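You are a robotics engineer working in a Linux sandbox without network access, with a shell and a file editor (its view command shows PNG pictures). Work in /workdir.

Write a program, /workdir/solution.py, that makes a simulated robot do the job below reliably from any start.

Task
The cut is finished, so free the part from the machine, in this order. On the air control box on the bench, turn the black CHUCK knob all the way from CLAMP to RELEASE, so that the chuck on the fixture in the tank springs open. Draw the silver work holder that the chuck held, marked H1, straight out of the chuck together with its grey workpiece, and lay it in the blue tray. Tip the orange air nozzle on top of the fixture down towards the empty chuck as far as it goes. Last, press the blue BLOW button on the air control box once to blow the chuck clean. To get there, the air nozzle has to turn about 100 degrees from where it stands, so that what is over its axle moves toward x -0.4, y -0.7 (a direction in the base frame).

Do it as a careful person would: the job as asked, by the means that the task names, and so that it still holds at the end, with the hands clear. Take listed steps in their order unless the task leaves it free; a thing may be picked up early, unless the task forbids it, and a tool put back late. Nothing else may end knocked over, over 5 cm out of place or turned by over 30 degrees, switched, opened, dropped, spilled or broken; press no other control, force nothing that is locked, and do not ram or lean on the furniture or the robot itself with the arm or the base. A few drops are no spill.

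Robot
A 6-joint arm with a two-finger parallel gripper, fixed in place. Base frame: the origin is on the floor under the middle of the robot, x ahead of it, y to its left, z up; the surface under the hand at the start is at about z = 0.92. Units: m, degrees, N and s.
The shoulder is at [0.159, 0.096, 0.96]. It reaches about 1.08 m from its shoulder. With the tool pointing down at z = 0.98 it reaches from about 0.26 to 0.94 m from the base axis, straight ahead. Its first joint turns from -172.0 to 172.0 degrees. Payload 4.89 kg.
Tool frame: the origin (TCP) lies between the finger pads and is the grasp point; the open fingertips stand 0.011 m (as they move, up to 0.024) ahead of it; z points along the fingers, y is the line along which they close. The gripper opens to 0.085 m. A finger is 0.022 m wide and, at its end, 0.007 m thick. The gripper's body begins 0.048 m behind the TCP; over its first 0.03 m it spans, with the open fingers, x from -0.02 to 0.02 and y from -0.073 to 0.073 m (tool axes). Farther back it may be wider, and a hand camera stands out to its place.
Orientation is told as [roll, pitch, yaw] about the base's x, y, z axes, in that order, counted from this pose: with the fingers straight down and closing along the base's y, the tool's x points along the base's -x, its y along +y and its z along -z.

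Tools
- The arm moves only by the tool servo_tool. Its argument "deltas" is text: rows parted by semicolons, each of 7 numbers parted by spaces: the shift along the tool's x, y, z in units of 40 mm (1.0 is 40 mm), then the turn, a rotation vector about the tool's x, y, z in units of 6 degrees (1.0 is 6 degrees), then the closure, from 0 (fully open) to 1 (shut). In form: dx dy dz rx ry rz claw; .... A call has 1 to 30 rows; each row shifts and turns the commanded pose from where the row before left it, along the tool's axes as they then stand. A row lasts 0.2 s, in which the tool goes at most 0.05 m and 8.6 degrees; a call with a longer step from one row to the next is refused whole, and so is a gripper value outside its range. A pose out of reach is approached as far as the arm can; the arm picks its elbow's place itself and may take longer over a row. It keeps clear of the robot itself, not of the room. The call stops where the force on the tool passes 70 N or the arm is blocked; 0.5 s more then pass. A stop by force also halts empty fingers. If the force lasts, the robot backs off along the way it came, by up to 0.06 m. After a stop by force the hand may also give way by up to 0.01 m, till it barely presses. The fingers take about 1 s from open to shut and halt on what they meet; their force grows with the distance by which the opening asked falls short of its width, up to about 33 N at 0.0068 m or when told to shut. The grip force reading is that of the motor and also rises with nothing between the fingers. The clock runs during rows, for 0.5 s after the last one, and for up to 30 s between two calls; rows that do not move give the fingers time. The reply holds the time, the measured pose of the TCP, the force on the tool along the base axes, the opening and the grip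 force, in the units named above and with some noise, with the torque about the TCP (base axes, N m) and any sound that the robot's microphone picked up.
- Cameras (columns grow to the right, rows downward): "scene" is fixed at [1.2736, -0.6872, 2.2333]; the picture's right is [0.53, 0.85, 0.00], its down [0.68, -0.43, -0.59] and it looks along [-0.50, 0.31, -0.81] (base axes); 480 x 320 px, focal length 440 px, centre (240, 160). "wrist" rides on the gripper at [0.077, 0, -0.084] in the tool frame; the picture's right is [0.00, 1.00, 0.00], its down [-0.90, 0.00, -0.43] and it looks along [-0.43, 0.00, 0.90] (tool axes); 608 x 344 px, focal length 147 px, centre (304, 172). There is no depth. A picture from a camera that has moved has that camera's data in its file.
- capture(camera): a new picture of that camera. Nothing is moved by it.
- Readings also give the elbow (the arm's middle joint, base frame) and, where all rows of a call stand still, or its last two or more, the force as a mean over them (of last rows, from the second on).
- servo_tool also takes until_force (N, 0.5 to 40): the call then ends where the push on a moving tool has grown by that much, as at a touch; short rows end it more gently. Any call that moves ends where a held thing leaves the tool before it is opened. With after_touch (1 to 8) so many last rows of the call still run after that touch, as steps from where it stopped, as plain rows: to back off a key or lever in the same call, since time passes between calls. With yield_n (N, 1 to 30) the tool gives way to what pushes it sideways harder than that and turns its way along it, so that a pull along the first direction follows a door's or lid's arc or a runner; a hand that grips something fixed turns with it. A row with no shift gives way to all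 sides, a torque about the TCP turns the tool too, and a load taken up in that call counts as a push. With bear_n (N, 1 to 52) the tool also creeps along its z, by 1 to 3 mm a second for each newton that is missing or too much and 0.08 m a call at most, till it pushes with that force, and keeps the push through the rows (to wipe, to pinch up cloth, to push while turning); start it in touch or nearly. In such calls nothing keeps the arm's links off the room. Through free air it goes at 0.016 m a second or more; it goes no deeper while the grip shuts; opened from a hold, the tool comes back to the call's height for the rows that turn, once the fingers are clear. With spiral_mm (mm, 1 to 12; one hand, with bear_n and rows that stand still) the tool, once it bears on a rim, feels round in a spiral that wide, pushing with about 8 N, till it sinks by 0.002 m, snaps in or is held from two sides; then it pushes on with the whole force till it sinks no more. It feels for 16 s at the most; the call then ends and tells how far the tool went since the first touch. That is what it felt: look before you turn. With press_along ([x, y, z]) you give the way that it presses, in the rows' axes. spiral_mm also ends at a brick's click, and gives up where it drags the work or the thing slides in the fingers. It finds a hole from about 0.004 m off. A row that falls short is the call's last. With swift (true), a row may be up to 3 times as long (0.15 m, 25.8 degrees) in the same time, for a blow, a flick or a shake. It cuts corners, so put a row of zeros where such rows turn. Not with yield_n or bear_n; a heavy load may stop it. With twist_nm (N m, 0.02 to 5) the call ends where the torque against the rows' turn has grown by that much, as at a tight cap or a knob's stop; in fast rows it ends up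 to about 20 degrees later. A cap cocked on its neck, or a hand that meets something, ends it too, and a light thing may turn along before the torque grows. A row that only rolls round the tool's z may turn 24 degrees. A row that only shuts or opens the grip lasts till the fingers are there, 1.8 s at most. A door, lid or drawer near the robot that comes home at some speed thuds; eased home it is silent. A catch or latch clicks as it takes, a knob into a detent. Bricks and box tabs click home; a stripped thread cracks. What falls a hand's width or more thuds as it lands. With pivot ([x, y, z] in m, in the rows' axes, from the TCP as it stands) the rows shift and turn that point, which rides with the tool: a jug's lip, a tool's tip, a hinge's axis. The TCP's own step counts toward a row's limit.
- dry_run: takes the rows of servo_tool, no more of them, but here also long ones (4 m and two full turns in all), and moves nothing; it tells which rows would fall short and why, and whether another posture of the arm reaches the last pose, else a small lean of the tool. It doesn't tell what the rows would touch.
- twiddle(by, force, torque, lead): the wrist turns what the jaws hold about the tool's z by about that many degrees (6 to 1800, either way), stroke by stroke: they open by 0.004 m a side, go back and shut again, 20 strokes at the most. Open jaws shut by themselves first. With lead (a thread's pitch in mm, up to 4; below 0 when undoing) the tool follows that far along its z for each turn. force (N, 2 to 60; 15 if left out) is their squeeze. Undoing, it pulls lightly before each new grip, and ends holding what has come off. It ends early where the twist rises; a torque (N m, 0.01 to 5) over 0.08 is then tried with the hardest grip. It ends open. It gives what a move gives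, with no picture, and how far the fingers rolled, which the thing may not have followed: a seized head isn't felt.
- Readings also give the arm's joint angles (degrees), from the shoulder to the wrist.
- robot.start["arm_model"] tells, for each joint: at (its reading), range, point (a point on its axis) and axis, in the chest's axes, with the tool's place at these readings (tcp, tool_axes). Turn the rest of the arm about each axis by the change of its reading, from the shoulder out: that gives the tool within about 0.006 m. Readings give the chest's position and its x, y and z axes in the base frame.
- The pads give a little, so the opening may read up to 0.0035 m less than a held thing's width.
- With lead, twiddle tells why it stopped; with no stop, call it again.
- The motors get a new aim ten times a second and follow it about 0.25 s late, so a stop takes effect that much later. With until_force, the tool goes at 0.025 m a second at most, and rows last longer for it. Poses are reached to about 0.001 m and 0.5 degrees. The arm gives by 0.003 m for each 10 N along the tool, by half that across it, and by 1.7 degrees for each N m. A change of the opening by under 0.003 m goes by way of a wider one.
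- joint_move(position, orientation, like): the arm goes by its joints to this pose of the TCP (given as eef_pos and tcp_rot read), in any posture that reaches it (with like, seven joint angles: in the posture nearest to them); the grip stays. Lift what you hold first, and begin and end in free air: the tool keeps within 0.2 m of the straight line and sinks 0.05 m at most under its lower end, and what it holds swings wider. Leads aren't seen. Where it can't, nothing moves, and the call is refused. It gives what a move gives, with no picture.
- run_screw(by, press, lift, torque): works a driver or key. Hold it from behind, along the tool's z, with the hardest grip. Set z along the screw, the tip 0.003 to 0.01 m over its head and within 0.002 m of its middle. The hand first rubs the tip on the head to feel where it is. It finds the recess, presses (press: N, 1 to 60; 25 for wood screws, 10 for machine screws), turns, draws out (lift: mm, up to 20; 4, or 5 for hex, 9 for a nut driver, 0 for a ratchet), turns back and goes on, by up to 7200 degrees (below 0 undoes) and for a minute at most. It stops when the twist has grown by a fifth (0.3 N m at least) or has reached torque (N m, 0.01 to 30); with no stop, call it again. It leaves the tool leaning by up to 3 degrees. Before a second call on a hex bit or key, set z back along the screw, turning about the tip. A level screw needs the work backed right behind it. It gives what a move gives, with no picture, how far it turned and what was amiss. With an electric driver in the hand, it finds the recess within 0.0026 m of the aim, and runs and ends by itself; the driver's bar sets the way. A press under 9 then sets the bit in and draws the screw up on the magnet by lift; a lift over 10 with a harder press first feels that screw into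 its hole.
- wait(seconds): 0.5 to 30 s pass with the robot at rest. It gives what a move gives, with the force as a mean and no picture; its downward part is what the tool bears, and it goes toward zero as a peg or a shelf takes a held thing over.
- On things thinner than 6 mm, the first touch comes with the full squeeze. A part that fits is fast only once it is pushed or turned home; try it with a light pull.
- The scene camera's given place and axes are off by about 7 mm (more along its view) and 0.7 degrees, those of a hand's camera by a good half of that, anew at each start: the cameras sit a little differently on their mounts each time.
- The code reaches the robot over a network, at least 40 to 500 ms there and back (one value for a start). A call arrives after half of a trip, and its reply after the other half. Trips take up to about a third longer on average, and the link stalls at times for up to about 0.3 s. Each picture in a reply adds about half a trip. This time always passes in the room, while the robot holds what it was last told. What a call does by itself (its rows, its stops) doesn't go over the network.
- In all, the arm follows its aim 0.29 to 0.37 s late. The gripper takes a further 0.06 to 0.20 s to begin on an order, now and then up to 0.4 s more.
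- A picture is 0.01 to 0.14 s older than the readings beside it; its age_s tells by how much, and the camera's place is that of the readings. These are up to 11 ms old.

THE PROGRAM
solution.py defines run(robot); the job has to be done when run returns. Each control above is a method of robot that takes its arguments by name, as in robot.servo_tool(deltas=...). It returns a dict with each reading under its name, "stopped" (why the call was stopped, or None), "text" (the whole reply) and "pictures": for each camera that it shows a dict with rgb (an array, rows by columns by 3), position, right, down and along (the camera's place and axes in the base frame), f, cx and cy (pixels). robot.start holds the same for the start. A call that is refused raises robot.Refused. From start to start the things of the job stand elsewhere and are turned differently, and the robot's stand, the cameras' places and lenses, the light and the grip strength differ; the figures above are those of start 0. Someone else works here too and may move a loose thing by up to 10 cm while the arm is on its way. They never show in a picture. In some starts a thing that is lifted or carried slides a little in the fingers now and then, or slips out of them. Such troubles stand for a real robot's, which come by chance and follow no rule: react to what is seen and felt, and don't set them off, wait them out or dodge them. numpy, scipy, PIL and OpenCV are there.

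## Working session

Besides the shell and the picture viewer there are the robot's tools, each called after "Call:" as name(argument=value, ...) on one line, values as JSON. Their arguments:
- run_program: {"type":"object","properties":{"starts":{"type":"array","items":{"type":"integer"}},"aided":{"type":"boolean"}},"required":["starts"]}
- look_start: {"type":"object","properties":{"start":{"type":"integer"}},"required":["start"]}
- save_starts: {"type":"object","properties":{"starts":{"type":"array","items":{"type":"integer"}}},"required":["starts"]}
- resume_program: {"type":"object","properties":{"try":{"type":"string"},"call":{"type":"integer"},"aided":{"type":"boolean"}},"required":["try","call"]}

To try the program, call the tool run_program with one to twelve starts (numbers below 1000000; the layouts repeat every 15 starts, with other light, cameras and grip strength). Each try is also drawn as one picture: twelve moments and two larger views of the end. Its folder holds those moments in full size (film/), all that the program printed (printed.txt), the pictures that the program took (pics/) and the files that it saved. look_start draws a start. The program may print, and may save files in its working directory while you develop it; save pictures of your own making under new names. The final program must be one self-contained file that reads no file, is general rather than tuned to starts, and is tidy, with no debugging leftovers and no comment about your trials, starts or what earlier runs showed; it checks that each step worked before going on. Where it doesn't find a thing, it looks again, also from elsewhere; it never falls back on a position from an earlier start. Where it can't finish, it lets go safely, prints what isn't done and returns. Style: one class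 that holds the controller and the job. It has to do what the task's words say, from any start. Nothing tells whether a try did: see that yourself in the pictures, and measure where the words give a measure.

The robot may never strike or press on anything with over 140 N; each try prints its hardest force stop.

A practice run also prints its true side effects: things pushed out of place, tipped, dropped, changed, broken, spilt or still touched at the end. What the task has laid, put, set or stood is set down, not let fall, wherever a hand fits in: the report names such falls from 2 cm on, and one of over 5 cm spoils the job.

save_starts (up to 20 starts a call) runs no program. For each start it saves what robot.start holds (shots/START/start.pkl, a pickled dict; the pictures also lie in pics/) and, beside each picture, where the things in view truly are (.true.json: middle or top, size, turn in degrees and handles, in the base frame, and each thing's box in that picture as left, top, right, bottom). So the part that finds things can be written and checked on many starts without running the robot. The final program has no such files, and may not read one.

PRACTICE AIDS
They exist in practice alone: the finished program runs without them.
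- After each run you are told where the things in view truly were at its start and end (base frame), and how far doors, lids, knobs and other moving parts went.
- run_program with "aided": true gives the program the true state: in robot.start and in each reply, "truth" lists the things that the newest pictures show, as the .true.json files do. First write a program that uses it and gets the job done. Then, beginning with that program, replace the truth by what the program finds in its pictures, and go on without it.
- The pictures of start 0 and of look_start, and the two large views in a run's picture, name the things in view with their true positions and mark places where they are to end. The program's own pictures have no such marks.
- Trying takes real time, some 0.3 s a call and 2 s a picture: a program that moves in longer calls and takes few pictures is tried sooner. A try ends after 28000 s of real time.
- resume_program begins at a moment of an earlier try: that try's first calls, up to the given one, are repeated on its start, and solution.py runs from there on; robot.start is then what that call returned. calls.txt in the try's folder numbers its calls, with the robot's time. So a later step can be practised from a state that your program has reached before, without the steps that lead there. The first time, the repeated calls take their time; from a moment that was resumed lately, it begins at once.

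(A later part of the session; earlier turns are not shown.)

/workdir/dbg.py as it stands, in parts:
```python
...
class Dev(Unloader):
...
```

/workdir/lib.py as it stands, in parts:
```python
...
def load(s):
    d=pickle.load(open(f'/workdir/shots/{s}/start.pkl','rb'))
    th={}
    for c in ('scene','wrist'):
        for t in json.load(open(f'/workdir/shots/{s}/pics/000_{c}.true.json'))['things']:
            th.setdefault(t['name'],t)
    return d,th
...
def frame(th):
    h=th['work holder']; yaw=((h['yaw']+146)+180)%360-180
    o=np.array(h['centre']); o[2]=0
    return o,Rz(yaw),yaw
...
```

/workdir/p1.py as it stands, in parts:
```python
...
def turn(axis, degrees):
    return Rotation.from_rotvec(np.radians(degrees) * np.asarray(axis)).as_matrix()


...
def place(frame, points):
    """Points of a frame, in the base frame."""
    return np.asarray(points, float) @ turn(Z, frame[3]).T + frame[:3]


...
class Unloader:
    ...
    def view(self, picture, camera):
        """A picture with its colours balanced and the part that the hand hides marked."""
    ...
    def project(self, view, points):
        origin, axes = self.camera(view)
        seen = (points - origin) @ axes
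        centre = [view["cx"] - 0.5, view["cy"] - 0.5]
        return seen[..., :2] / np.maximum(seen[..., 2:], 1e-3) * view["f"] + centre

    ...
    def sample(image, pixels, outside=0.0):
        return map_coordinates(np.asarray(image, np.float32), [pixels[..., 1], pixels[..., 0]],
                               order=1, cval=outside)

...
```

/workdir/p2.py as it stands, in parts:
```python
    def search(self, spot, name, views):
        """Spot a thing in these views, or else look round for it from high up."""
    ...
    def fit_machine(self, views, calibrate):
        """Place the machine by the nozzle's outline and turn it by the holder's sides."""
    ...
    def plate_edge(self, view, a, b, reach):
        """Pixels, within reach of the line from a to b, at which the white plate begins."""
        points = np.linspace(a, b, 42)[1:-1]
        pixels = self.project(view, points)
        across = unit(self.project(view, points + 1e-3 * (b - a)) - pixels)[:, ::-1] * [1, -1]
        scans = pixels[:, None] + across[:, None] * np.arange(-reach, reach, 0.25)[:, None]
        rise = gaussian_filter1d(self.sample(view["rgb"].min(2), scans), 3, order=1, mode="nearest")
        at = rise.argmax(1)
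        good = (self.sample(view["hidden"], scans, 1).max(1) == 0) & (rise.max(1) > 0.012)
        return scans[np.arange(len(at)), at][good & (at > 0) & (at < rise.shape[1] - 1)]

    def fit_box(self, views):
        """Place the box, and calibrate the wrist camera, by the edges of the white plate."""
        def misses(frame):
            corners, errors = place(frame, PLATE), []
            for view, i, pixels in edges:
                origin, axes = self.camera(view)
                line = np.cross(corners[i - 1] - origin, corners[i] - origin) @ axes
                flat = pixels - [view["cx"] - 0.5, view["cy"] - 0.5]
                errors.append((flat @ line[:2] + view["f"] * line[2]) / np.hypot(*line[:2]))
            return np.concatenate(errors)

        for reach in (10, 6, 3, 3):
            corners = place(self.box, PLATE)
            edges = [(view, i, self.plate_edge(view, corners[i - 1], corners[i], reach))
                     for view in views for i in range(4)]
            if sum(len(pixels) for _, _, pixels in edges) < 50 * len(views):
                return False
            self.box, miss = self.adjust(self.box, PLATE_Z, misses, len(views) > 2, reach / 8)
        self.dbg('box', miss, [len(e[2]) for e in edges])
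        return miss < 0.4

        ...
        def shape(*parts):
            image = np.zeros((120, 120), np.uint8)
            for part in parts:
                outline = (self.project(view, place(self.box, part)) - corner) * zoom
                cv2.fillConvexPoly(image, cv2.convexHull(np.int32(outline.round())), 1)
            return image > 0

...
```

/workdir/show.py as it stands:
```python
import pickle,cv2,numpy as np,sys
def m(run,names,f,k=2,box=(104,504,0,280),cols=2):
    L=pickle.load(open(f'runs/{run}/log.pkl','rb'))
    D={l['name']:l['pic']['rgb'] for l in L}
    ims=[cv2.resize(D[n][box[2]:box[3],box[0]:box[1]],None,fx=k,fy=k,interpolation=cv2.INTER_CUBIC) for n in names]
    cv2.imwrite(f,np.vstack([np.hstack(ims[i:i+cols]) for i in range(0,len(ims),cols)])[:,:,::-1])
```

```bash
cd /workdir; grep -v ' pic ' runs/009_start13/printed.txt | head -33 | cut -c1-200; python3 -c "
from show import *
m('009_start13',['4','5','7','8','9','10','11','14'],'pics/a.png',1.8,(204,404,90,270),4)
"
```

```text
4.3 [-20.1, -49.6, 138.7] e [-0.1, 0.4, -1.3] 0.3 lean 0 cl 105 F [0.6, -0.5, -0.3] w 0.0849 0.1
8.5 [0.6, -40.1, 82.4] e [0.6, -0.1, 2.4] 0.4 lean 20 cl 86 F [0.3, -0.1, -0.2] w 0.0849 0.1
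17.3 [-0.8, 19.8, 77.8] e [-0.8, -0.2, -2.2] 0.3 lean 20 cl 65 F [0.3, -0.3, -0.0] w 0.0849 0.1
19.2 [-0.2, -58.9, 79.8] e [-0.2, 1.1, -0.2] 0.4 lean 20 cl 92 F [0.2, -0.6, 0.1] w 0.0849 0.0
    machine 0.4853 -0.4716 0.3396 0.0788
28.1 [-124.3, -0.5, 120.3] e [5.7, -0.5, 0.3] 0.4 lean 30 cl 26 F [0.4, 0.5, 0.2] w 0.0849 0.1
    box 0.1119 [40, 40, 35, 34]
33.0 [-21.2, -0.2, 111.7] e [-1.2, -0.2, 1.7] 0.4 lean 45 cl 30 F [0.4, -0.0, 0.1] w 0.0849 0.1
37.0 [-20.5, -0.0, 90.0] e [-0.5, -0.0, 0.0] 0.4 lean 45 cl 32 F [-0.0, 0.1, -0.2] w 0.0849 0.0
40.9 [-19.6, 0.2, 110.4] e [0.4, 0.2, 0.4] 0.3 lean 45 cl 30 F [0.1, -0.0, -0.2] w 0.0849 0.1
    box 0.0163 [40, 40, 35, 34, 24, 40, 37, 40, 40, 40, 32, 27, 32, 0, 37, 40]
    machine 0.5825 -0.237 0.3352 0.0804
    knob [np.int64(5), np.int64(3), np.int64(1), np.int64(-5)]
FIT [ 0.6558 -0.0719  0.9857  0.163 ] [0.8051 0.6716 0.9691 0.0903] [ 0.0025 -0.     -0.0085  0.0914  0.1051 -0.2314]
20.0 40
45.7 [-34.1, 5.7, 94.0] e [-0.1, -0.9, 0.6] 0.1 lean 40 cl 21 F [-0.0, 0.1, -0.2] w 0.0849 0.1
48.2 [-34.1, 5.7, 93.9] e [-0.1, -0.9, 0.5] 0.1 lean 40 cl 0 F [-0.2, 0.1, -0.2] w 0.0 29.2
50.4 [-37.9, 8.2, 32.6] e [-1.6, 0.3, -0.8] 0.1 lean 40 cl 32 F [-0.2, 0.1, -0.1] w 0.0 29.4
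51.7 [-36.6, 9.3, 32.6] e [-0.3, 1.4, -0.8] 0.3 lean 40 cl 32 F [-2.5, 0.5, -0.1] w 0.0 29.0
53.0 [-36.6, 8.9, 33.1] e [-0.3, 1.0, -0.3] 0.5 lean 40 cl 32 F [-2.7, 3.2, -2.3] w 0.0 28.9
54.4 [-37.1, 6.7, 34.0] e [-0.8, -1.2, 0.6] 0.1 lean 40 cl 32 F [-4.2, 3.1, -1.4] w 0.0 28.8
55.9 [-37.2, 4.6, 34.4] e [-0.9, 1.7, 1.0] 0.1 lean 40 cl 35 F [-6.4, 3.2, -0.3] w 0.0 28.5
57.2 [-37.2, 3.0, 34.3] e [-0.3, 2.1, 0.9] 0.3 lean 40 cl 36 F [-4.6, 7.1, 0.0] w 0.0 28.7
58.5 [-37.2, 2.7, 34.2] e [-0.1, 4.0, 0.8] 0.6 lean 40 cl 37 F [-3.0, 11.0, 0.0] w 0.0 29.1
59.9 [-37.2, 2.0, 34.2] e [-0.2, 5.4, 0.8] 0.8 lean 40 cl 37 F [-0.9, 15.0, 0.3] w 0.0 28.7
61.2 [-37.0, 1.4, 34.3] e [-0.5, 6.9, 0.9] 1.0 lean 40 cl 37 F [-2.0, 17.4, 0.7] w 0.0 28.8
62.7 [-37.3, -0.2, 34.2] e [-1.7, 7.3, 0.8] 1.1 lean 40 cl 37 F [-3.2, 17.6, 0.6] w 0.0 29.2
64.1 [-37.5, -1.8, 34.4] e [-3.1, 7.5, 1.0] 1.0 lean 40 cl 37 F [-6.7, 16.6, -1.3] w 0.0 28.9
65.4 [-37.5, -3.9, 34.3] e [-4.6, 6.9, 0.9] 1.0 lean 40 cl 36 F [-10.7, 15.1, -2.1] w 0.0 28.6
66.7 [-37.4, -4.3, 34.4] e [-6.2, 7.8, 1.0] 1.0 lean 40 cl 36 F [-15.2, 14.1, -2.0] w 0.0 28.6
68.2 [-36.4, -6.1, 34.5] e [-7.1, 7.0, 1.1] 1.0 lean 40 cl 35 F [-18.7, 12.7, -1.2] w 0.0 29.1
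69.7 [-36.1, -6.0, 34.5] e [-8.9, 7.7, 1.1] 1.1 lean 40 cl 33 F [-23.5, 11.3, -1.2] w 0.0 28.7
71.1 [-36.0, -6.0, 34.6] e [-10.9, 7.9, 1.2] 1.1 lean 40 cl 32 F [-31.5, 8.7, -1.8] w 0.0 28.7
```

View /workdir/pics/a.png

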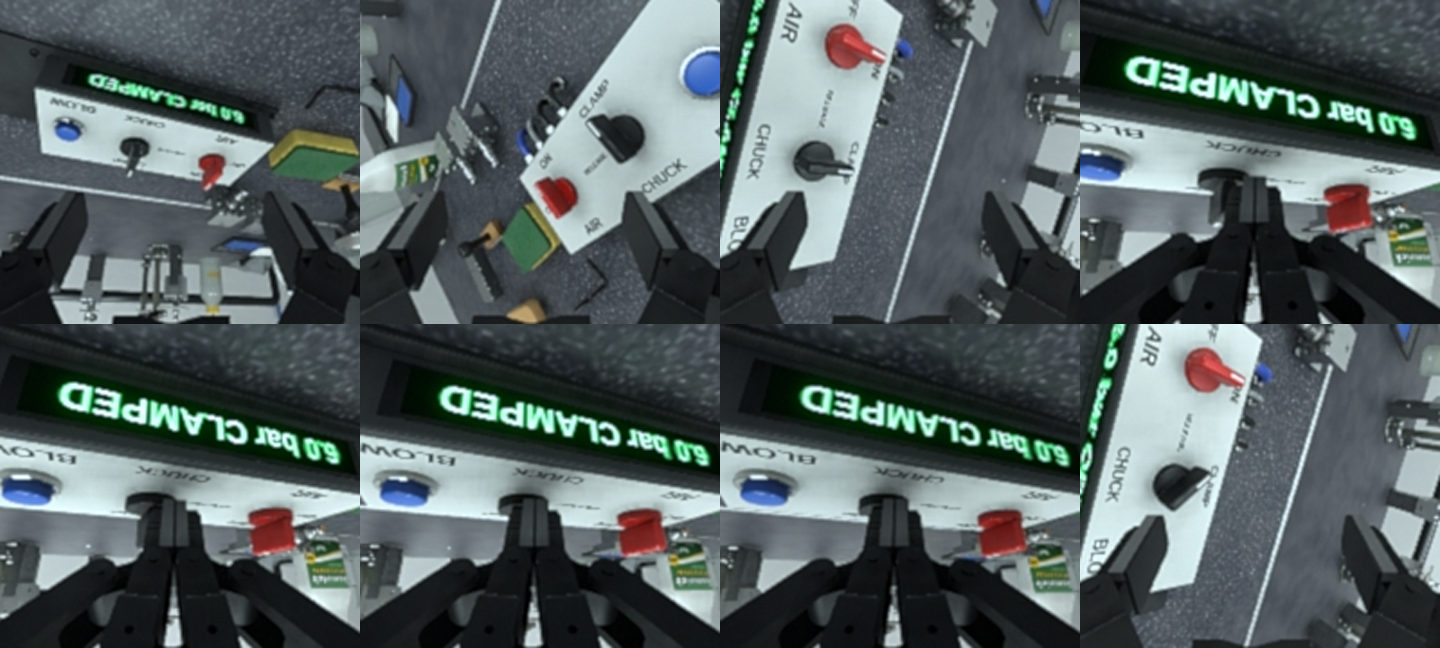

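```bash
cd /workdir; python3 - <<'E'
s=open('p2.py').read()
a=s.index("        at = rise.argmax(1)");b=s.index("    def fit_box")
s=s[:a]+'''        near_peak = np.abs(np.arange(rise.shape[1]) - rise.argmax(1)[:, None]) < 7
        weights = np.maximum(rise - 0.6 * rise.max(1, keepdims=True), 1e-9) * near_peak
        good = (self.sample(view["hidden"], scans, 1).max(1) == 0) & (rise.max(1) > 0.012)
        return ((scans * weights[..., None]).sum(1) / weights.sum(1, keepdims=True))[good]

'''+s[b:]
open('p2.py','w').write(s)
E
cat > off.py <<'E'
import types,pickle,re
from lib import load,frame
exec(open('p1.py').read()+open('p2.py').read()+open('dbg.py').read())
def setup(run):
    s=int(re.search(r'start(\d+)',run).group(1));d,th=load(s%15);o,M,y=frame(th);u=Dev(types.SimpleNamespace(start=d))
    L=pickle.load(open(f'runs/{run}/log.pkl','rb'));V=[]
    for l in L: u.held=l.get('held');V.append(u.view(l['pic'],'wrist' if l['pic']['f']<200 else 'scene'))
    u.held=None
    return u,L,V,np.r_[o+M@[.0002,.1203,.988],y],np.r_[o+M@[.1487,.8643,.97],y]
def err(f,t): return np.r_[turn(Z,-t[3])@(f-t)[:3]*1000,f[3]-t[3]].round(2)
E
cat > t2.py <<'E'
from off import *
u,L,V,m,b=setup('009_start13')
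u.machine=L[0]['machine'];u.fit_machine(V[:4],True);print(err(u.machine,m),u.mount)
u.box=L[5]['box'];u.fit_box(V[4:8]);print(err(u.box,b),u.mount);u.fit_machine(V[:4],False);print(err(u.machine,m))
u,L,V,m,b=setup('004_start9');u.box=b;cal=np.load('cal004.npy');u.mount=np.r_[cal[:3],np.degrees(cal[3:6])]
W=[v for v,l in zip(V,L) if l['name'].startswith('box')];u.fit_box(W);print(err(u.box,b),u.mount)
from scipy.spatial import ConvexHull
obs=[]
for v,l in zip(V,L):
    if l['name'] in ('box3','box4','box5','box6','box8','k3','k4'):
        g=cv2.resize(v['rgb'].min(2),None,fx=4,fy=4);k=cv2.morphologyEx(np.uint8(g<.38),cv2.MORPH_OPEN,np.ones((7,7)));_,lab=cv2.connectedComponents(k)
        q=(u.project(v,place(u.box,[0,0,.008]))*4).astype(int);c=max(cv2.findContours(np.uint8(lab==lab[q[1],q[0]]),0,1)[0],key=len)[::4,0]
        obs.append((v,(c+.5)/4-.5,90*(l['name'][0]=='k')))
ring=np.array([turn(Z,a)@X for a in range(0,360,8)])
def res(x):
    out=[]
    for v,c,a in obs:
        sk=np.vstack([x[0]*ring,x[0]*ring+x[1]*Z]);fin=np.array([[i,j,k] for i in x[2:4] for j in(-x[4],x[4]) for k in (x[1],x[5])])@turn(Z,a).T
        d=[(np.c_[c,np.ones(len(c))]@ConvexHull(u.project(v,place(u.box,P+[x[6],x[7],0]))).equations.T).max(1) for P in (sk,fin)]
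        out.append(np.minimum(*d))
    return np.concatenate(out)
s=least_squares(res,[.015,.005,-.016,.021,.0045,.027,0,0],loss='cauchy',f_scale=.4,x_scale=.001);print(s.x,np.median(abs(s.fun)))
E
python3 t2.py; grep -n . runs/009_start13/calls.txt | sed -n 16,21p
```

```text
    machine 0.4853 -0.4716 0.3396 0.0788
[-0.15  0.43 -2.53  0.13] [ 0.0011 -0.0009 -0.007  -0.056   0.3628 -0.0639]
    box 0.0636 [40, 40, 35, 34, 24, 40, 37, 40, 40, 40, 32, 27, 32, 0, 37, 40]
[ 0.25  0.17 -0.67  0.07] [ 0.0026  0.0002 -0.0088  0.1036  0.098  -0.2219]
    machine 0.584 -0.2432 0.3352 0.0803
[-0.42  0.8  -2.04  0.16]
    box 0.0844 [40, 21, 25, 27, 40, 25, 18, 40, 40, 40, 23, 40, 14, 40, 14, 0, 30, 40, 33, 21, 40, 40, 36, 11, 40, 40, 17, 39, 32, 24, 38, 40]
[ 0.04 -0.23  0.11 -0.03] [-0.0016 -0.0006 -0.0098 -0.1149 -0.1412  0.4344]
[ 0.0158  0.0075 -0.0166  0.0213  0.0041  0.0255 -0.0001 -0.0001] 177.50508403890575
16:16 37.1 s capture
17:17 40.9 s servo_tool
18:18 41.1 s capture
19:19 45.7 s servo_tool
20:20 48.2 s servo_tool
21:21 50.4 s servo_tool
```

```bash
cd /workdir && ls && cat p1.py
```

```text
base_explore.py
cal004.npy
col.py
dbg.py
dump.py
exp.py
fit1.py
fit2.py
fit3.py
k2.py
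k3.py
kin.py
lib.py
mont.py
off.py
p1.py
p2.py
pics
runs
shots
show.py
solution.py
start0
t1.py
t2.py
vis.py
"""Release the chuck, lay the work holder in the tray, tip the air nozzle and blow.

Lengths are in metres and angles in degrees. A pose is a pair (position, axes).
A frame is an upright pose, [x, y, z, yaw], in the robot's base frame. The
constants give the shapes of the things; where they stand is found in pictures.
"""
import cv2
import numpy as np
from scipy.ndimage import gaussian_filter1d, map_coordinates
from scipy.optimize import least_squares
from scipy.spatial.transform import Rotation

X, Y, Z = np.eye(3)
DOWN = np.diag([-1.0, 1.0, -1.0])
BENCH_Z = 0.92

# Colours: hue, hue tolerance, least saturation, least chroma.
COLOURS = {
    "red": (2, 10, 0.38, 0.10),
    "orange": (23, 13, 0.42, 0.19),
    "yellow": (58, 10, 0.42, 0.20),
    "blue": (223, 12, 0.28, 0.07),
}

# Control box. Origin: the CHUCK knob's axle on the white plate; x to CLAMP, y to RELEASE.
PLATE_Z = BENCH_Z + 0.05
PLATE = np.array([[-0.049, -0.0924, 0], [0.049, -0.0924, 0],
                  [0.049, 0.1368, 0], [-0.049, 0.1368, 0]])
BUTTON = np.array([-0.008, -0.065, 0.012])
RED_KNOB = np.array([0.001, 0.088, 0.013])
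FIN = np.array([[x, y, z] for x in (-0.015, 0.021)
                for y in (-0.0045, 0.0045) for z in (0.004, 0.027)])

# Machine. Origin: the nozzle's ball joint; the chuck opens to -y, the tank's back is at +x.
NOZZLE_Z = 0.988
NOZZLE_AXIS = np.array([0.7703, 0.2163, -0.5999])
SPOUT = np.array([[-0.0011, -0.0006, 0.0016, 0.0090], [0.0075, -0.0084, 0.0091, 0.0071],
                  [0.0162, -0.0162, 0.0166, 0.0058], [0.0251, -0.0243, 0.0243, 0.0028]])
SOCKET = np.array([[-0.0016, 0.0093, 0.0093, 0.0041], [0.0003, 0.0169, 0.0043, 0.0069],
                   [-0.0067, 0.0164, 0.0089, 0.0050]])
CHUCK_MOUTH = np.array([0.0, -0.109, -0.073])
POST_CAP = ([-0.290, 0.128, 0.142], [-0.235, 0.238, 0.142])
FRONT_RAIL = ([-0.248, -0.40, -0.163], [-0.248, 0.05, -0.163])
TALL_THINGS = np.array([
    [[-0.295, 0.090, -1], [-0.200, 0.242, 0.142]],    # yellow post
    [[-0.210, 0.210, -1], [0.660, 0.252, 0.130]],     # wall between tank and bench
    [[-0.210, 0.090, -1], [-0.090, 0.220, 0.040]],    # block behind the post
    [[0.135, -0.750, 0.240], [0.800, -0.070, 0.660]],  # cover of the machine's head
    [[-0.290, -0.950, -1], [0.660, 0.210, -0.115]],   # work table
    [[-0.270, 0.250, -1], [1.000, 2.000, -0.068]],    # bench
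])
LOW_THINGS = np.array([
    [[-0.040, -0.040, -1], [0.040, 0.070, 0.030]],    # nozzle and its fitting
    [[-0.040, -0.250, -1], [0.040, 0.000, -0.035]],   # chuck
    [[-0.270, 0.250, -1], [1.000, 2.000, 0.010]],     # whatever stands on the bench
])

# Work holder with its workpiece. Origin: where they balance; y runs to the spigot.
BALANCE = np.array([0.0, -0.057, 0.0])    # seen from the chuck's mouth
HOLDER_MIDDLE = 0.007
HOLDER_WIDTH = 0.05
HOLDER_SIDES = [([x, a, z], [x, b, z]) for x in (-0.025, 0.025)
                for a, b, z in ((-0.078, -0.010, 0.013), (0.0, 0.038, 0.025))]
DROOP = 7.0                               # the spigot's play in the open chuck

TRAY_SIZE = (0.24, 0.17)
TRAY_RIM_Z = BENCH_Z + 0.03
TRAY_FLOOR_Z = BENCH_Z + 0.003

# Robot: link lengths, and balls (x, y, z, radius in the tool frame) round the hand.
UPPER_ARM, FOREARM, WRIST_SIDE, WRIST_LINK, HAND = 0.425, 0.392, 0.134, 0.1, 0.242
HAND_BALLS = np.array([[0.08, 0, -0.09, 0.035], [0, 0.05, -0.06, 0.028], [0, -0.05, -0.06, 0.028],
                       [0, 0.045, 0, 0.015], [0, -0.045, 0, 0.015], [0, 0, 0.012, 0.015]])
TIP = np.array([0.011, 0.007, 0.024])     # a corner of the shut fingertips
ROOM = 0.03                               # clearance that counts as ample

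# What the fingers hide in the wrist picture, open and round the holder (left half).
OPEN_HAND = [(304, 344), (50, 344), (170, 230), (200, 220), (236, 186), (266, 186),
             (266, 262), (304, 262)]
FULL_HAND = [(304, 344), (60, 344), (200, 222), (236, 214), (248, 186), (240, 70), (304, 70)]


def turn(axis, degrees):
    return Rotation.from_rotvec(np.radians(degrees) * np.asarray(axis)).as_matrix()


def unit(v):
    return v / np.linalg.norm(v, axis=-1, keepdims=True)


def bearing(v):
    return np.degrees(np.arctan2(v[1], v[0]))


def wrap(degrees):
    return (degrees + 180) % 360 - 180


def place(frame, points):
    """Points of a frame, in the base frame."""
    return np.asarray(points, float) @ turn(Z, frame[3]).T + frame[:3]


def hand_axes(heading, lean=0.0, roll=0.0):
    """Tool axes with the fingers leaning from straight down towards a heading."""
    return turn(Z, heading) @ turn(Y, -lean) @ DOWN @ turn(Z, roll)


def chain(balls, count=8):
    """Balls set closely along the line through the given ones."""
    return np.vstack([np.linspace(a, b, count) for a, b in zip(balls, balls[1:])])


class Unloader:
    """The controller and the job. A step that can't be done raises RuntimeError."""

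    def __init__(self, robot):
        self.robot = robot
        self.reading = robot.start
        self.aim = self.pose()
        self.closure = 0.0
        self.shoulder = np.add(robot.start["chest position"], robot.start["arm_model"]["point"][0])
        self.mount = np.zeros(6)    # the wrist camera's shift and turn on its mount
        self.machine = None
        self.box = None
        self.tray = None
        self.held = None            # the holder's pose in the tool frame while it is gripped

    # ------------------------------------------------------------------ motion

    def pose(self):
        axes = Rotation.from_euler("xyz", self.reading["tcp_rot"], degrees=True).as_matrix()
        return np.array(self.reading["eef_pos"]), axes @ DOWN

    def force(self):
        return np.array(self.reading.get("mean force", self.reading["wrist_force"]))

    def follow(self, poses, step=0.03, rest=0, **guard):
        """Go through poses in straight lines. True if the guard ended the move at a touch."""
        rows, (p, axes) = [], self.aim
        for q, goal in poses:
            spin = Rotation.from_matrix(axes.T @ goal).as_rotvec(degrees=True)
            n = int(np.ceil(max(np.linalg.norm(q - p) / step, np.linalg.norm(spin) / 8, 1)))
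            for i in range(n):
                shift = (axes @ turn(spin, i / n)).T @ (q - p) / n
                rows.append([*shift / 0.04, *spin / n / 6, self.closure])
            p, axes = q, goal
        rows += [[0] * 6 + [self.closure]] * rest
        self.aim = p, axes
        for i in range(0, len(rows), 30):
            text = "; ".join(" ".join(f"{v:.5f}" for v in row) for row in rows[i:i + 30])
            self.reading = self.robot.servo_tool(deltas=text, **guard)
            why = self.reading["stopped"]
            if why:
                self.aim = self.pose()
                if guard and "as was asked" in why:
                    return True
                raise RuntimeError(f"a move was stopped: {why}")
        return False

    def move(self, pose, step=0.03):
        """Go straight to a pose through free air and come to rest there."""
        self.aim = self.pose()
        self.follow([pose], step, rest=2)

    def settle(self, pose):
        """As move, and take out what error is left."""
        for _ in range(4):
            self.move(pose, 0.015)
            if np.linalg.norm(self.pose()[0] - pose[0]) < 0.0005:
                break
        self.aim = self.pose()

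    def grip(self, closure):
        self.closure = closure
        self.follow([], rest=3)

    def travel(self, goal):
        """Go to a pose by the simplest route that keeps clear of the machine."""
        start = self.aim = self.pose()
        routes = [self.between(start, goal)]
        for height in (1.23, 1.28):
            for radius in (0.7, 0.6, 0.5, 0.4):
                up, down = (self.gate(pose, height, radius) for pose in (start, goal))
                routes.append(self.between(start, up) + self.between(up, down, swing=True)
                              + self.between(down, goal))
        ends = self.clearance([start, goal], low=True)
        margins = [self.clearance(route, low=True) for route in routes]
        best = int(np.argmax(np.minimum(margins, min(0.05, ends - 0.003))))
        if margins[best] < min(0.0, self.clearance([start], low=True) - 0.003):
            raise RuntimeError("there is no clear way for the arm")
        self.follow(routes[best], step=0.045, rest=2)

    def gate(self, pose, height, radius):
        """An upright pose above the given one, drawn in towards the shoulder."""
        p, axes = pose
        out = (p - self.shoulder) * [1, 1, 0]
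        out *= min(1, radius / np.linalg.norm(out))
        return np.r_[(self.shoulder + out)[:2], height], hand_axes(self.posture(pose)[3])

    def posture(self, pose):
        """A pose as radius, bearing, height, heading (within the wrist's range) and lean."""
        p, axes = pose
        out = p - self.shoulder
        hinge = np.cross(-Z, axes[:, 2])
        sine = np.linalg.norm(hinge)
        lean = hinge * np.degrees(np.arctan2(sine, -axes[2, 2])) / max(sine, 1e-9)
        middle = bearing(out) - 12
        heading = middle + wrap(bearing(-turn(lean, -1) @ axes[:, 0]) - middle)
        return np.r_[np.hypot(*out[:2]), bearing(out), p[2], heading, lean]

    def between(self, start, goal, swing=False):
        """Poses from start to goal, in a line or swinging round the first joint."""
        a, b = self.posture(start), self.posture(goal)
        spin = abs(b[3] - a[3]) + np.linalg.norm(b[4:] - a[4:])
        n = int(np.ceil(max(np.linalg.norm(goal[0] - start[0]) / 0.035, spin / 7.5, 1)))
        poses = []
        for share in np.arange(1, n + 1) / n:
            c, p = a + share * (b - a), start[0] + share * (goal[0] - start[0])
            if swing:
                p[:2] = (self.shoulder + turn(Z, c[1]) @ X * c[0])[:2]
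            poses.append((p, turn(c[4:], 1) @ hand_axes(c[3])))
        return poses

    def clearance(self, poses, low=False):
        """The least room that the arm has at these poses: to the machine and to its own limits."""
        p, axes = (np.array(part) for part in zip(*poses))
        along = axes[:, :, 2]
        wrist = p - HAND * along
        out = wrist - self.shoulder
        pan = np.arctan2(out[:, 1], out[:, 0]) - np.arcsin(
            np.minimum(1, WRIST_SIDE / np.hypot(out[:, 0], out[:, 1])))
        ahead = np.outer(np.cos(pan), X) + np.outer(np.sin(pan), Y)
        side = np.cross(Z, ahead)
        link = unit(np.cross(along, side))
        cuff = wrist - WRIST_LINK * link - WRIST_SIDE * side
        span = np.linalg.norm(cuff - self.shoulder, axis=1)
        bend = (UPPER_ARM ** 2 + span ** 2 - FOREARM ** 2) / (2 * UPPER_ARM * span)
        rise = np.arccos(np.clip(bend, -1, 1)) + np.arctan2(
            (cuff - self.shoulder)[:, 2], ((cuff - self.shoulder) * ahead).sum(1))
        elbow = self.shoulder + UPPER_ARM * (np.cos(rise)[:, None] * ahead
                                             + np.outer(np.sin(rise), Z))
        links = [(self.shoulder + 0.138 * side, elbow + 0.138 * side, 0.055),
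                 (elbow + 0.02 * side, elbow + 0.147 * side, 0.06), (elbow, cuff, 0.045),
                 (cuff - 0.013 * side, cuff + WRIST_SIDE * side, 0.045),
                 (cuff + WRIST_SIDE * side, wrist, 0.045),
                 (wrist - 0.02 * along, p - 0.09 * along, 0.042)]
        balls = [(c, r) for a, b, r in links for c in np.linspace(a, b, 20)]
        hand = list(HAND_BALLS if low else HAND_BALLS[:3])
        if low and self.held:
            hand += [np.r_[self.held[0] + y * self.held[1][:, 1], 0.03] for y in (-0.06, 0, 0.07)]
        balls += [(p + axes @ ball[:3], ball[3]) for ball in hand]
        centres, radii = (np.array(part) for part in zip(*balls))
        centres = ((centres - self.machine[:3]) @ turn(Z, self.machine[3]))[:, :, None]
        things = np.vstack([TALL_THINGS, LOW_THINGS]) if low else TALL_THINGS
        outside = np.maximum(things[:, 0] - centres, centres - things[:, 1])
        gap = np.linalg.norm(np.maximum(outside, 0), axis=-1) + np.minimum(outside.max(-1), 0)
        roll = np.degrees(np.arccos(np.clip(-(link * axes[:, :, 0]).sum(1), -1, 1)))
        skew = np.degrees(np.arcsin(np.abs((along * side).sum(1))))
        spare_turn = min(174 - roll.max(), 75 - skew.max(), 168 - np.degrees(np.abs(pan)).max())
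        spare_reach = UPPER_ARM + FOREARM - span.max()
        return min((gap - radii[:, None, None]).min(), 0.7 * spare_reach, 0.003 * spare_turn)

    def choose(self, options, poses_of, low=False):
        """The first option whose poses leave ample room, else the one that leaves most."""
        margins = [min(ROOM, self.clearance(poses_of(option), low)) for option in options]
        if max(margins) < 0:
            raise RuntimeError("the arm can't get there without touching the machine")
        return options[int(np.argmax(margins))]

    # ----------------------------------------------------------------- cameras

    def view(self, picture, camera):
        """A picture with its colours balanced and the part that the hand hides marked."""
        rgb = picture["rgb"].astype(np.float32) / 255
        sample = rgb[::3, ::3].reshape(-1, 3)
        least, most = sample.min(1), sample.max(1)
        grey = sample[(least > 0.1) & (most < 0.94) & (least > 0.65 * most)]
        if len(grey):
            rgb /= np.median(grey / grey.mean(1, keepdims=True), axis=0)
        hidden = np.zeros(rgb.shape[:2], np.uint8)
        if camera == "wrist":
            cv2.fillPoly(hidden, [np.array(FULL_HAND if self.held else OPEN_HAND)], 1)
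            hidden = hidden | hidden[:, ::-1]
        return dict(picture, rgb=rgb, hsv=cv2.cvtColor(rgb, cv2.COLOR_RGB2HSV),
                    hidden=hidden, camera=camera)

    def look(self, camera="wrist"):
        return self.view(self.robot.capture(camera=camera)["pictures"][camera], camera)

    def look_from(self, poses):
        """A wrist picture from the first of these poses that suits the arm."""
        self.travel(self.choose(poses, lambda pose: [pose], low=True))
        return self.look()

    def camera(self, view):
        axes = np.stack([view["right"], view["down"], view["along"]], axis=1)
        mount = self.mount if view["camera"] == "wrist" else np.zeros(6)
        return view["position"] + axes @ mount[:3], axes @ turn(mount[3:], 1)

    def project(self, view, points):
        origin, axes = self.camera(view)
        seen = (points - origin) @ axes
        centre = [view["cx"] - 0.5, view["cy"] - 0.5]
        return seen[..., :2] / np.maximum(seen[..., 2:], 1e-3) * view["f"] + centre

    def rays(self, view, pixels):
        origin, axes = self.camera(view)
        flat = (np.asarray(pixels) - [view["cx"] - 0.5, view["cy"] - 0.5]) / view["f"]
        return origin, unit(flat @ axes[:, :2].T + axes[:, 2])

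    @staticmethod
    def sample(image, pixels, outside=0.0):
        return map_coordinates(np.asarray(image, np.float32), [pixels[..., 1], pixels[..., 0]],
                               order=1, cval=outside)

    @staticmethod
    def mask(view, colour):
        hue, tolerance, saturation, chroma = COLOURS[colour]
        h, s, v = cv2.split(view["hsv"])
        return (np.abs(wrap(h - hue)) < tolerance) & (s > saturation) & (s * v > chroma)

    def blobs(self, view, colour, height, least, most):
        """Places at a height of a colour's patches whose size lies between least and most."""
        _, _, stats, middles = cv2.connectedComponentsWithStats(np.uint8(self.mask(view, colour)))
        found = []
        for area, middle in zip(stats[1:, cv2.CC_STAT_AREA], middles[1:]):
            origin, ray = self.rays(view, middle)
            if area >= 2 and ray[2] < -0.15:
                distance, slant = (height - origin[2]) / ray[2], ray @ view["along"]
                if least < np.sqrt(area * slant ** 3) * distance / view["f"] < most:
                    found.append(origin + distance * ray)
        return found

    # ----------------------------------------------------------------- finding

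    def spot_machine(self, view):
        """The machine's rough frame: an orange nozzle with the yellow post and rail beside it."""
        yellow = self.mask(view, "yellow") * view["hsv"][..., 2]
        (x0, y0, z), (x1, y1, _) = POST_CAP
        cap = [[x, y, z] for x in np.linspace(x0, x1, 5) for y in np.linspace(y0, y1, 9)]
        rail = np.linspace(*FRONT_RAIL, 40)
        best, best_score = None, 0.45
        for spot in self.blobs(view, "orange", NOZZLE_Z + 0.007, 0.01, 0.04):
            frames = [np.r_[spot - turn(Z, yaw) @ [0.006, -0.002, 0.007], yaw]
                      for yaw in range(-180, 180, 2)]
            seen = [self.sample(yellow, self.project(view, np.array([place(f, part) for f in frames])))
                    for part in (cap, rail)]
            scores = gaussian_filter1d(seen[0].mean(1) + 0.7 * seen[1].mean(1), 1, mode="wrap")
            if scores.max() > best_score:
                best, best_score = frames[int(scores.argmax())], scores.max()
        return best

    def spot_box(self, view):
        """The box's rough frame: a red knob and a blue button on a white plate."""
        light = view["rgb"].min(2)
        border = [[x, y, 0] for x in (-0.03, 0.03) for y in np.linspace(-0.08, 0.12, 12)]
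        best, best_score = None, 0.4
        for red in self.blobs(view, "red", PLATE_Z + RED_KNOB[2], 0.012, 0.05):
            for blue in self.blobs(view, "blue", PLATE_Z + BUTTON[2], 0.007, 0.035):
                error = abs(np.linalg.norm(red - blue) - np.linalg.norm(RED_KNOB - BUTTON))
                yaw = bearing(red - blue) - bearing(RED_KNOB - BUTTON)
                frame = np.r_[(red + blue - turn(Z, yaw) @ (RED_KNOB + BUTTON)) / 2, yaw]
                pixels = self.project(view, place(frame, border))
                score = np.median(self.sample(light, pixels)) - 3 * error
                if error < 0.025 and score > best_score:
                    best, best_score = frame, score
        return best

    def spot_tray(self, view):
        """The tray's frame: the rectangle of its size that best covers a large blue patch."""
        cell, half = 0.002, 150
        blue = self.mask(view, "blue") & (view["hidden"] == 0)
        votes = np.where(blue, 1.0, np.where(view["hidden"], 0.0, -0.5))
        steps = np.arange(-half, half + 1) * cell
        grid = np.stack(np.meshgrid(steps, steps, [0.0]), axis=-1)[:, :, 0]
        size = tuple(int(side / cell) | 1 for side in TRAY_SIZE)
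        best, best_score = None, 0.08
        for spot in self.blobs(view, "blue", TRAY_RIM_Z, 0.04, 0.3):
            if np.linalg.norm(spot - self.shoulder) > 1.15:
                continue
            top = self.sample(votes, self.project(view, spot + grid))
            for yaw in np.arange(-90, 90, 1.5):
                spin = cv2.getRotationMatrix2D((half, half), yaw, 1)
                scores = cv2.blur(cv2.warpAffine(top, spin, top.shape), size,
                                  borderType=cv2.BORDER_CONSTANT)
                if scores.max() > best_score:
                    best_score = scores.max()
                    middle = grid[scores >= 0.997 * best_score].mean(0)
                    best = np.r_[place(np.r_[spot, yaw], middle), yaw]
        return best
```

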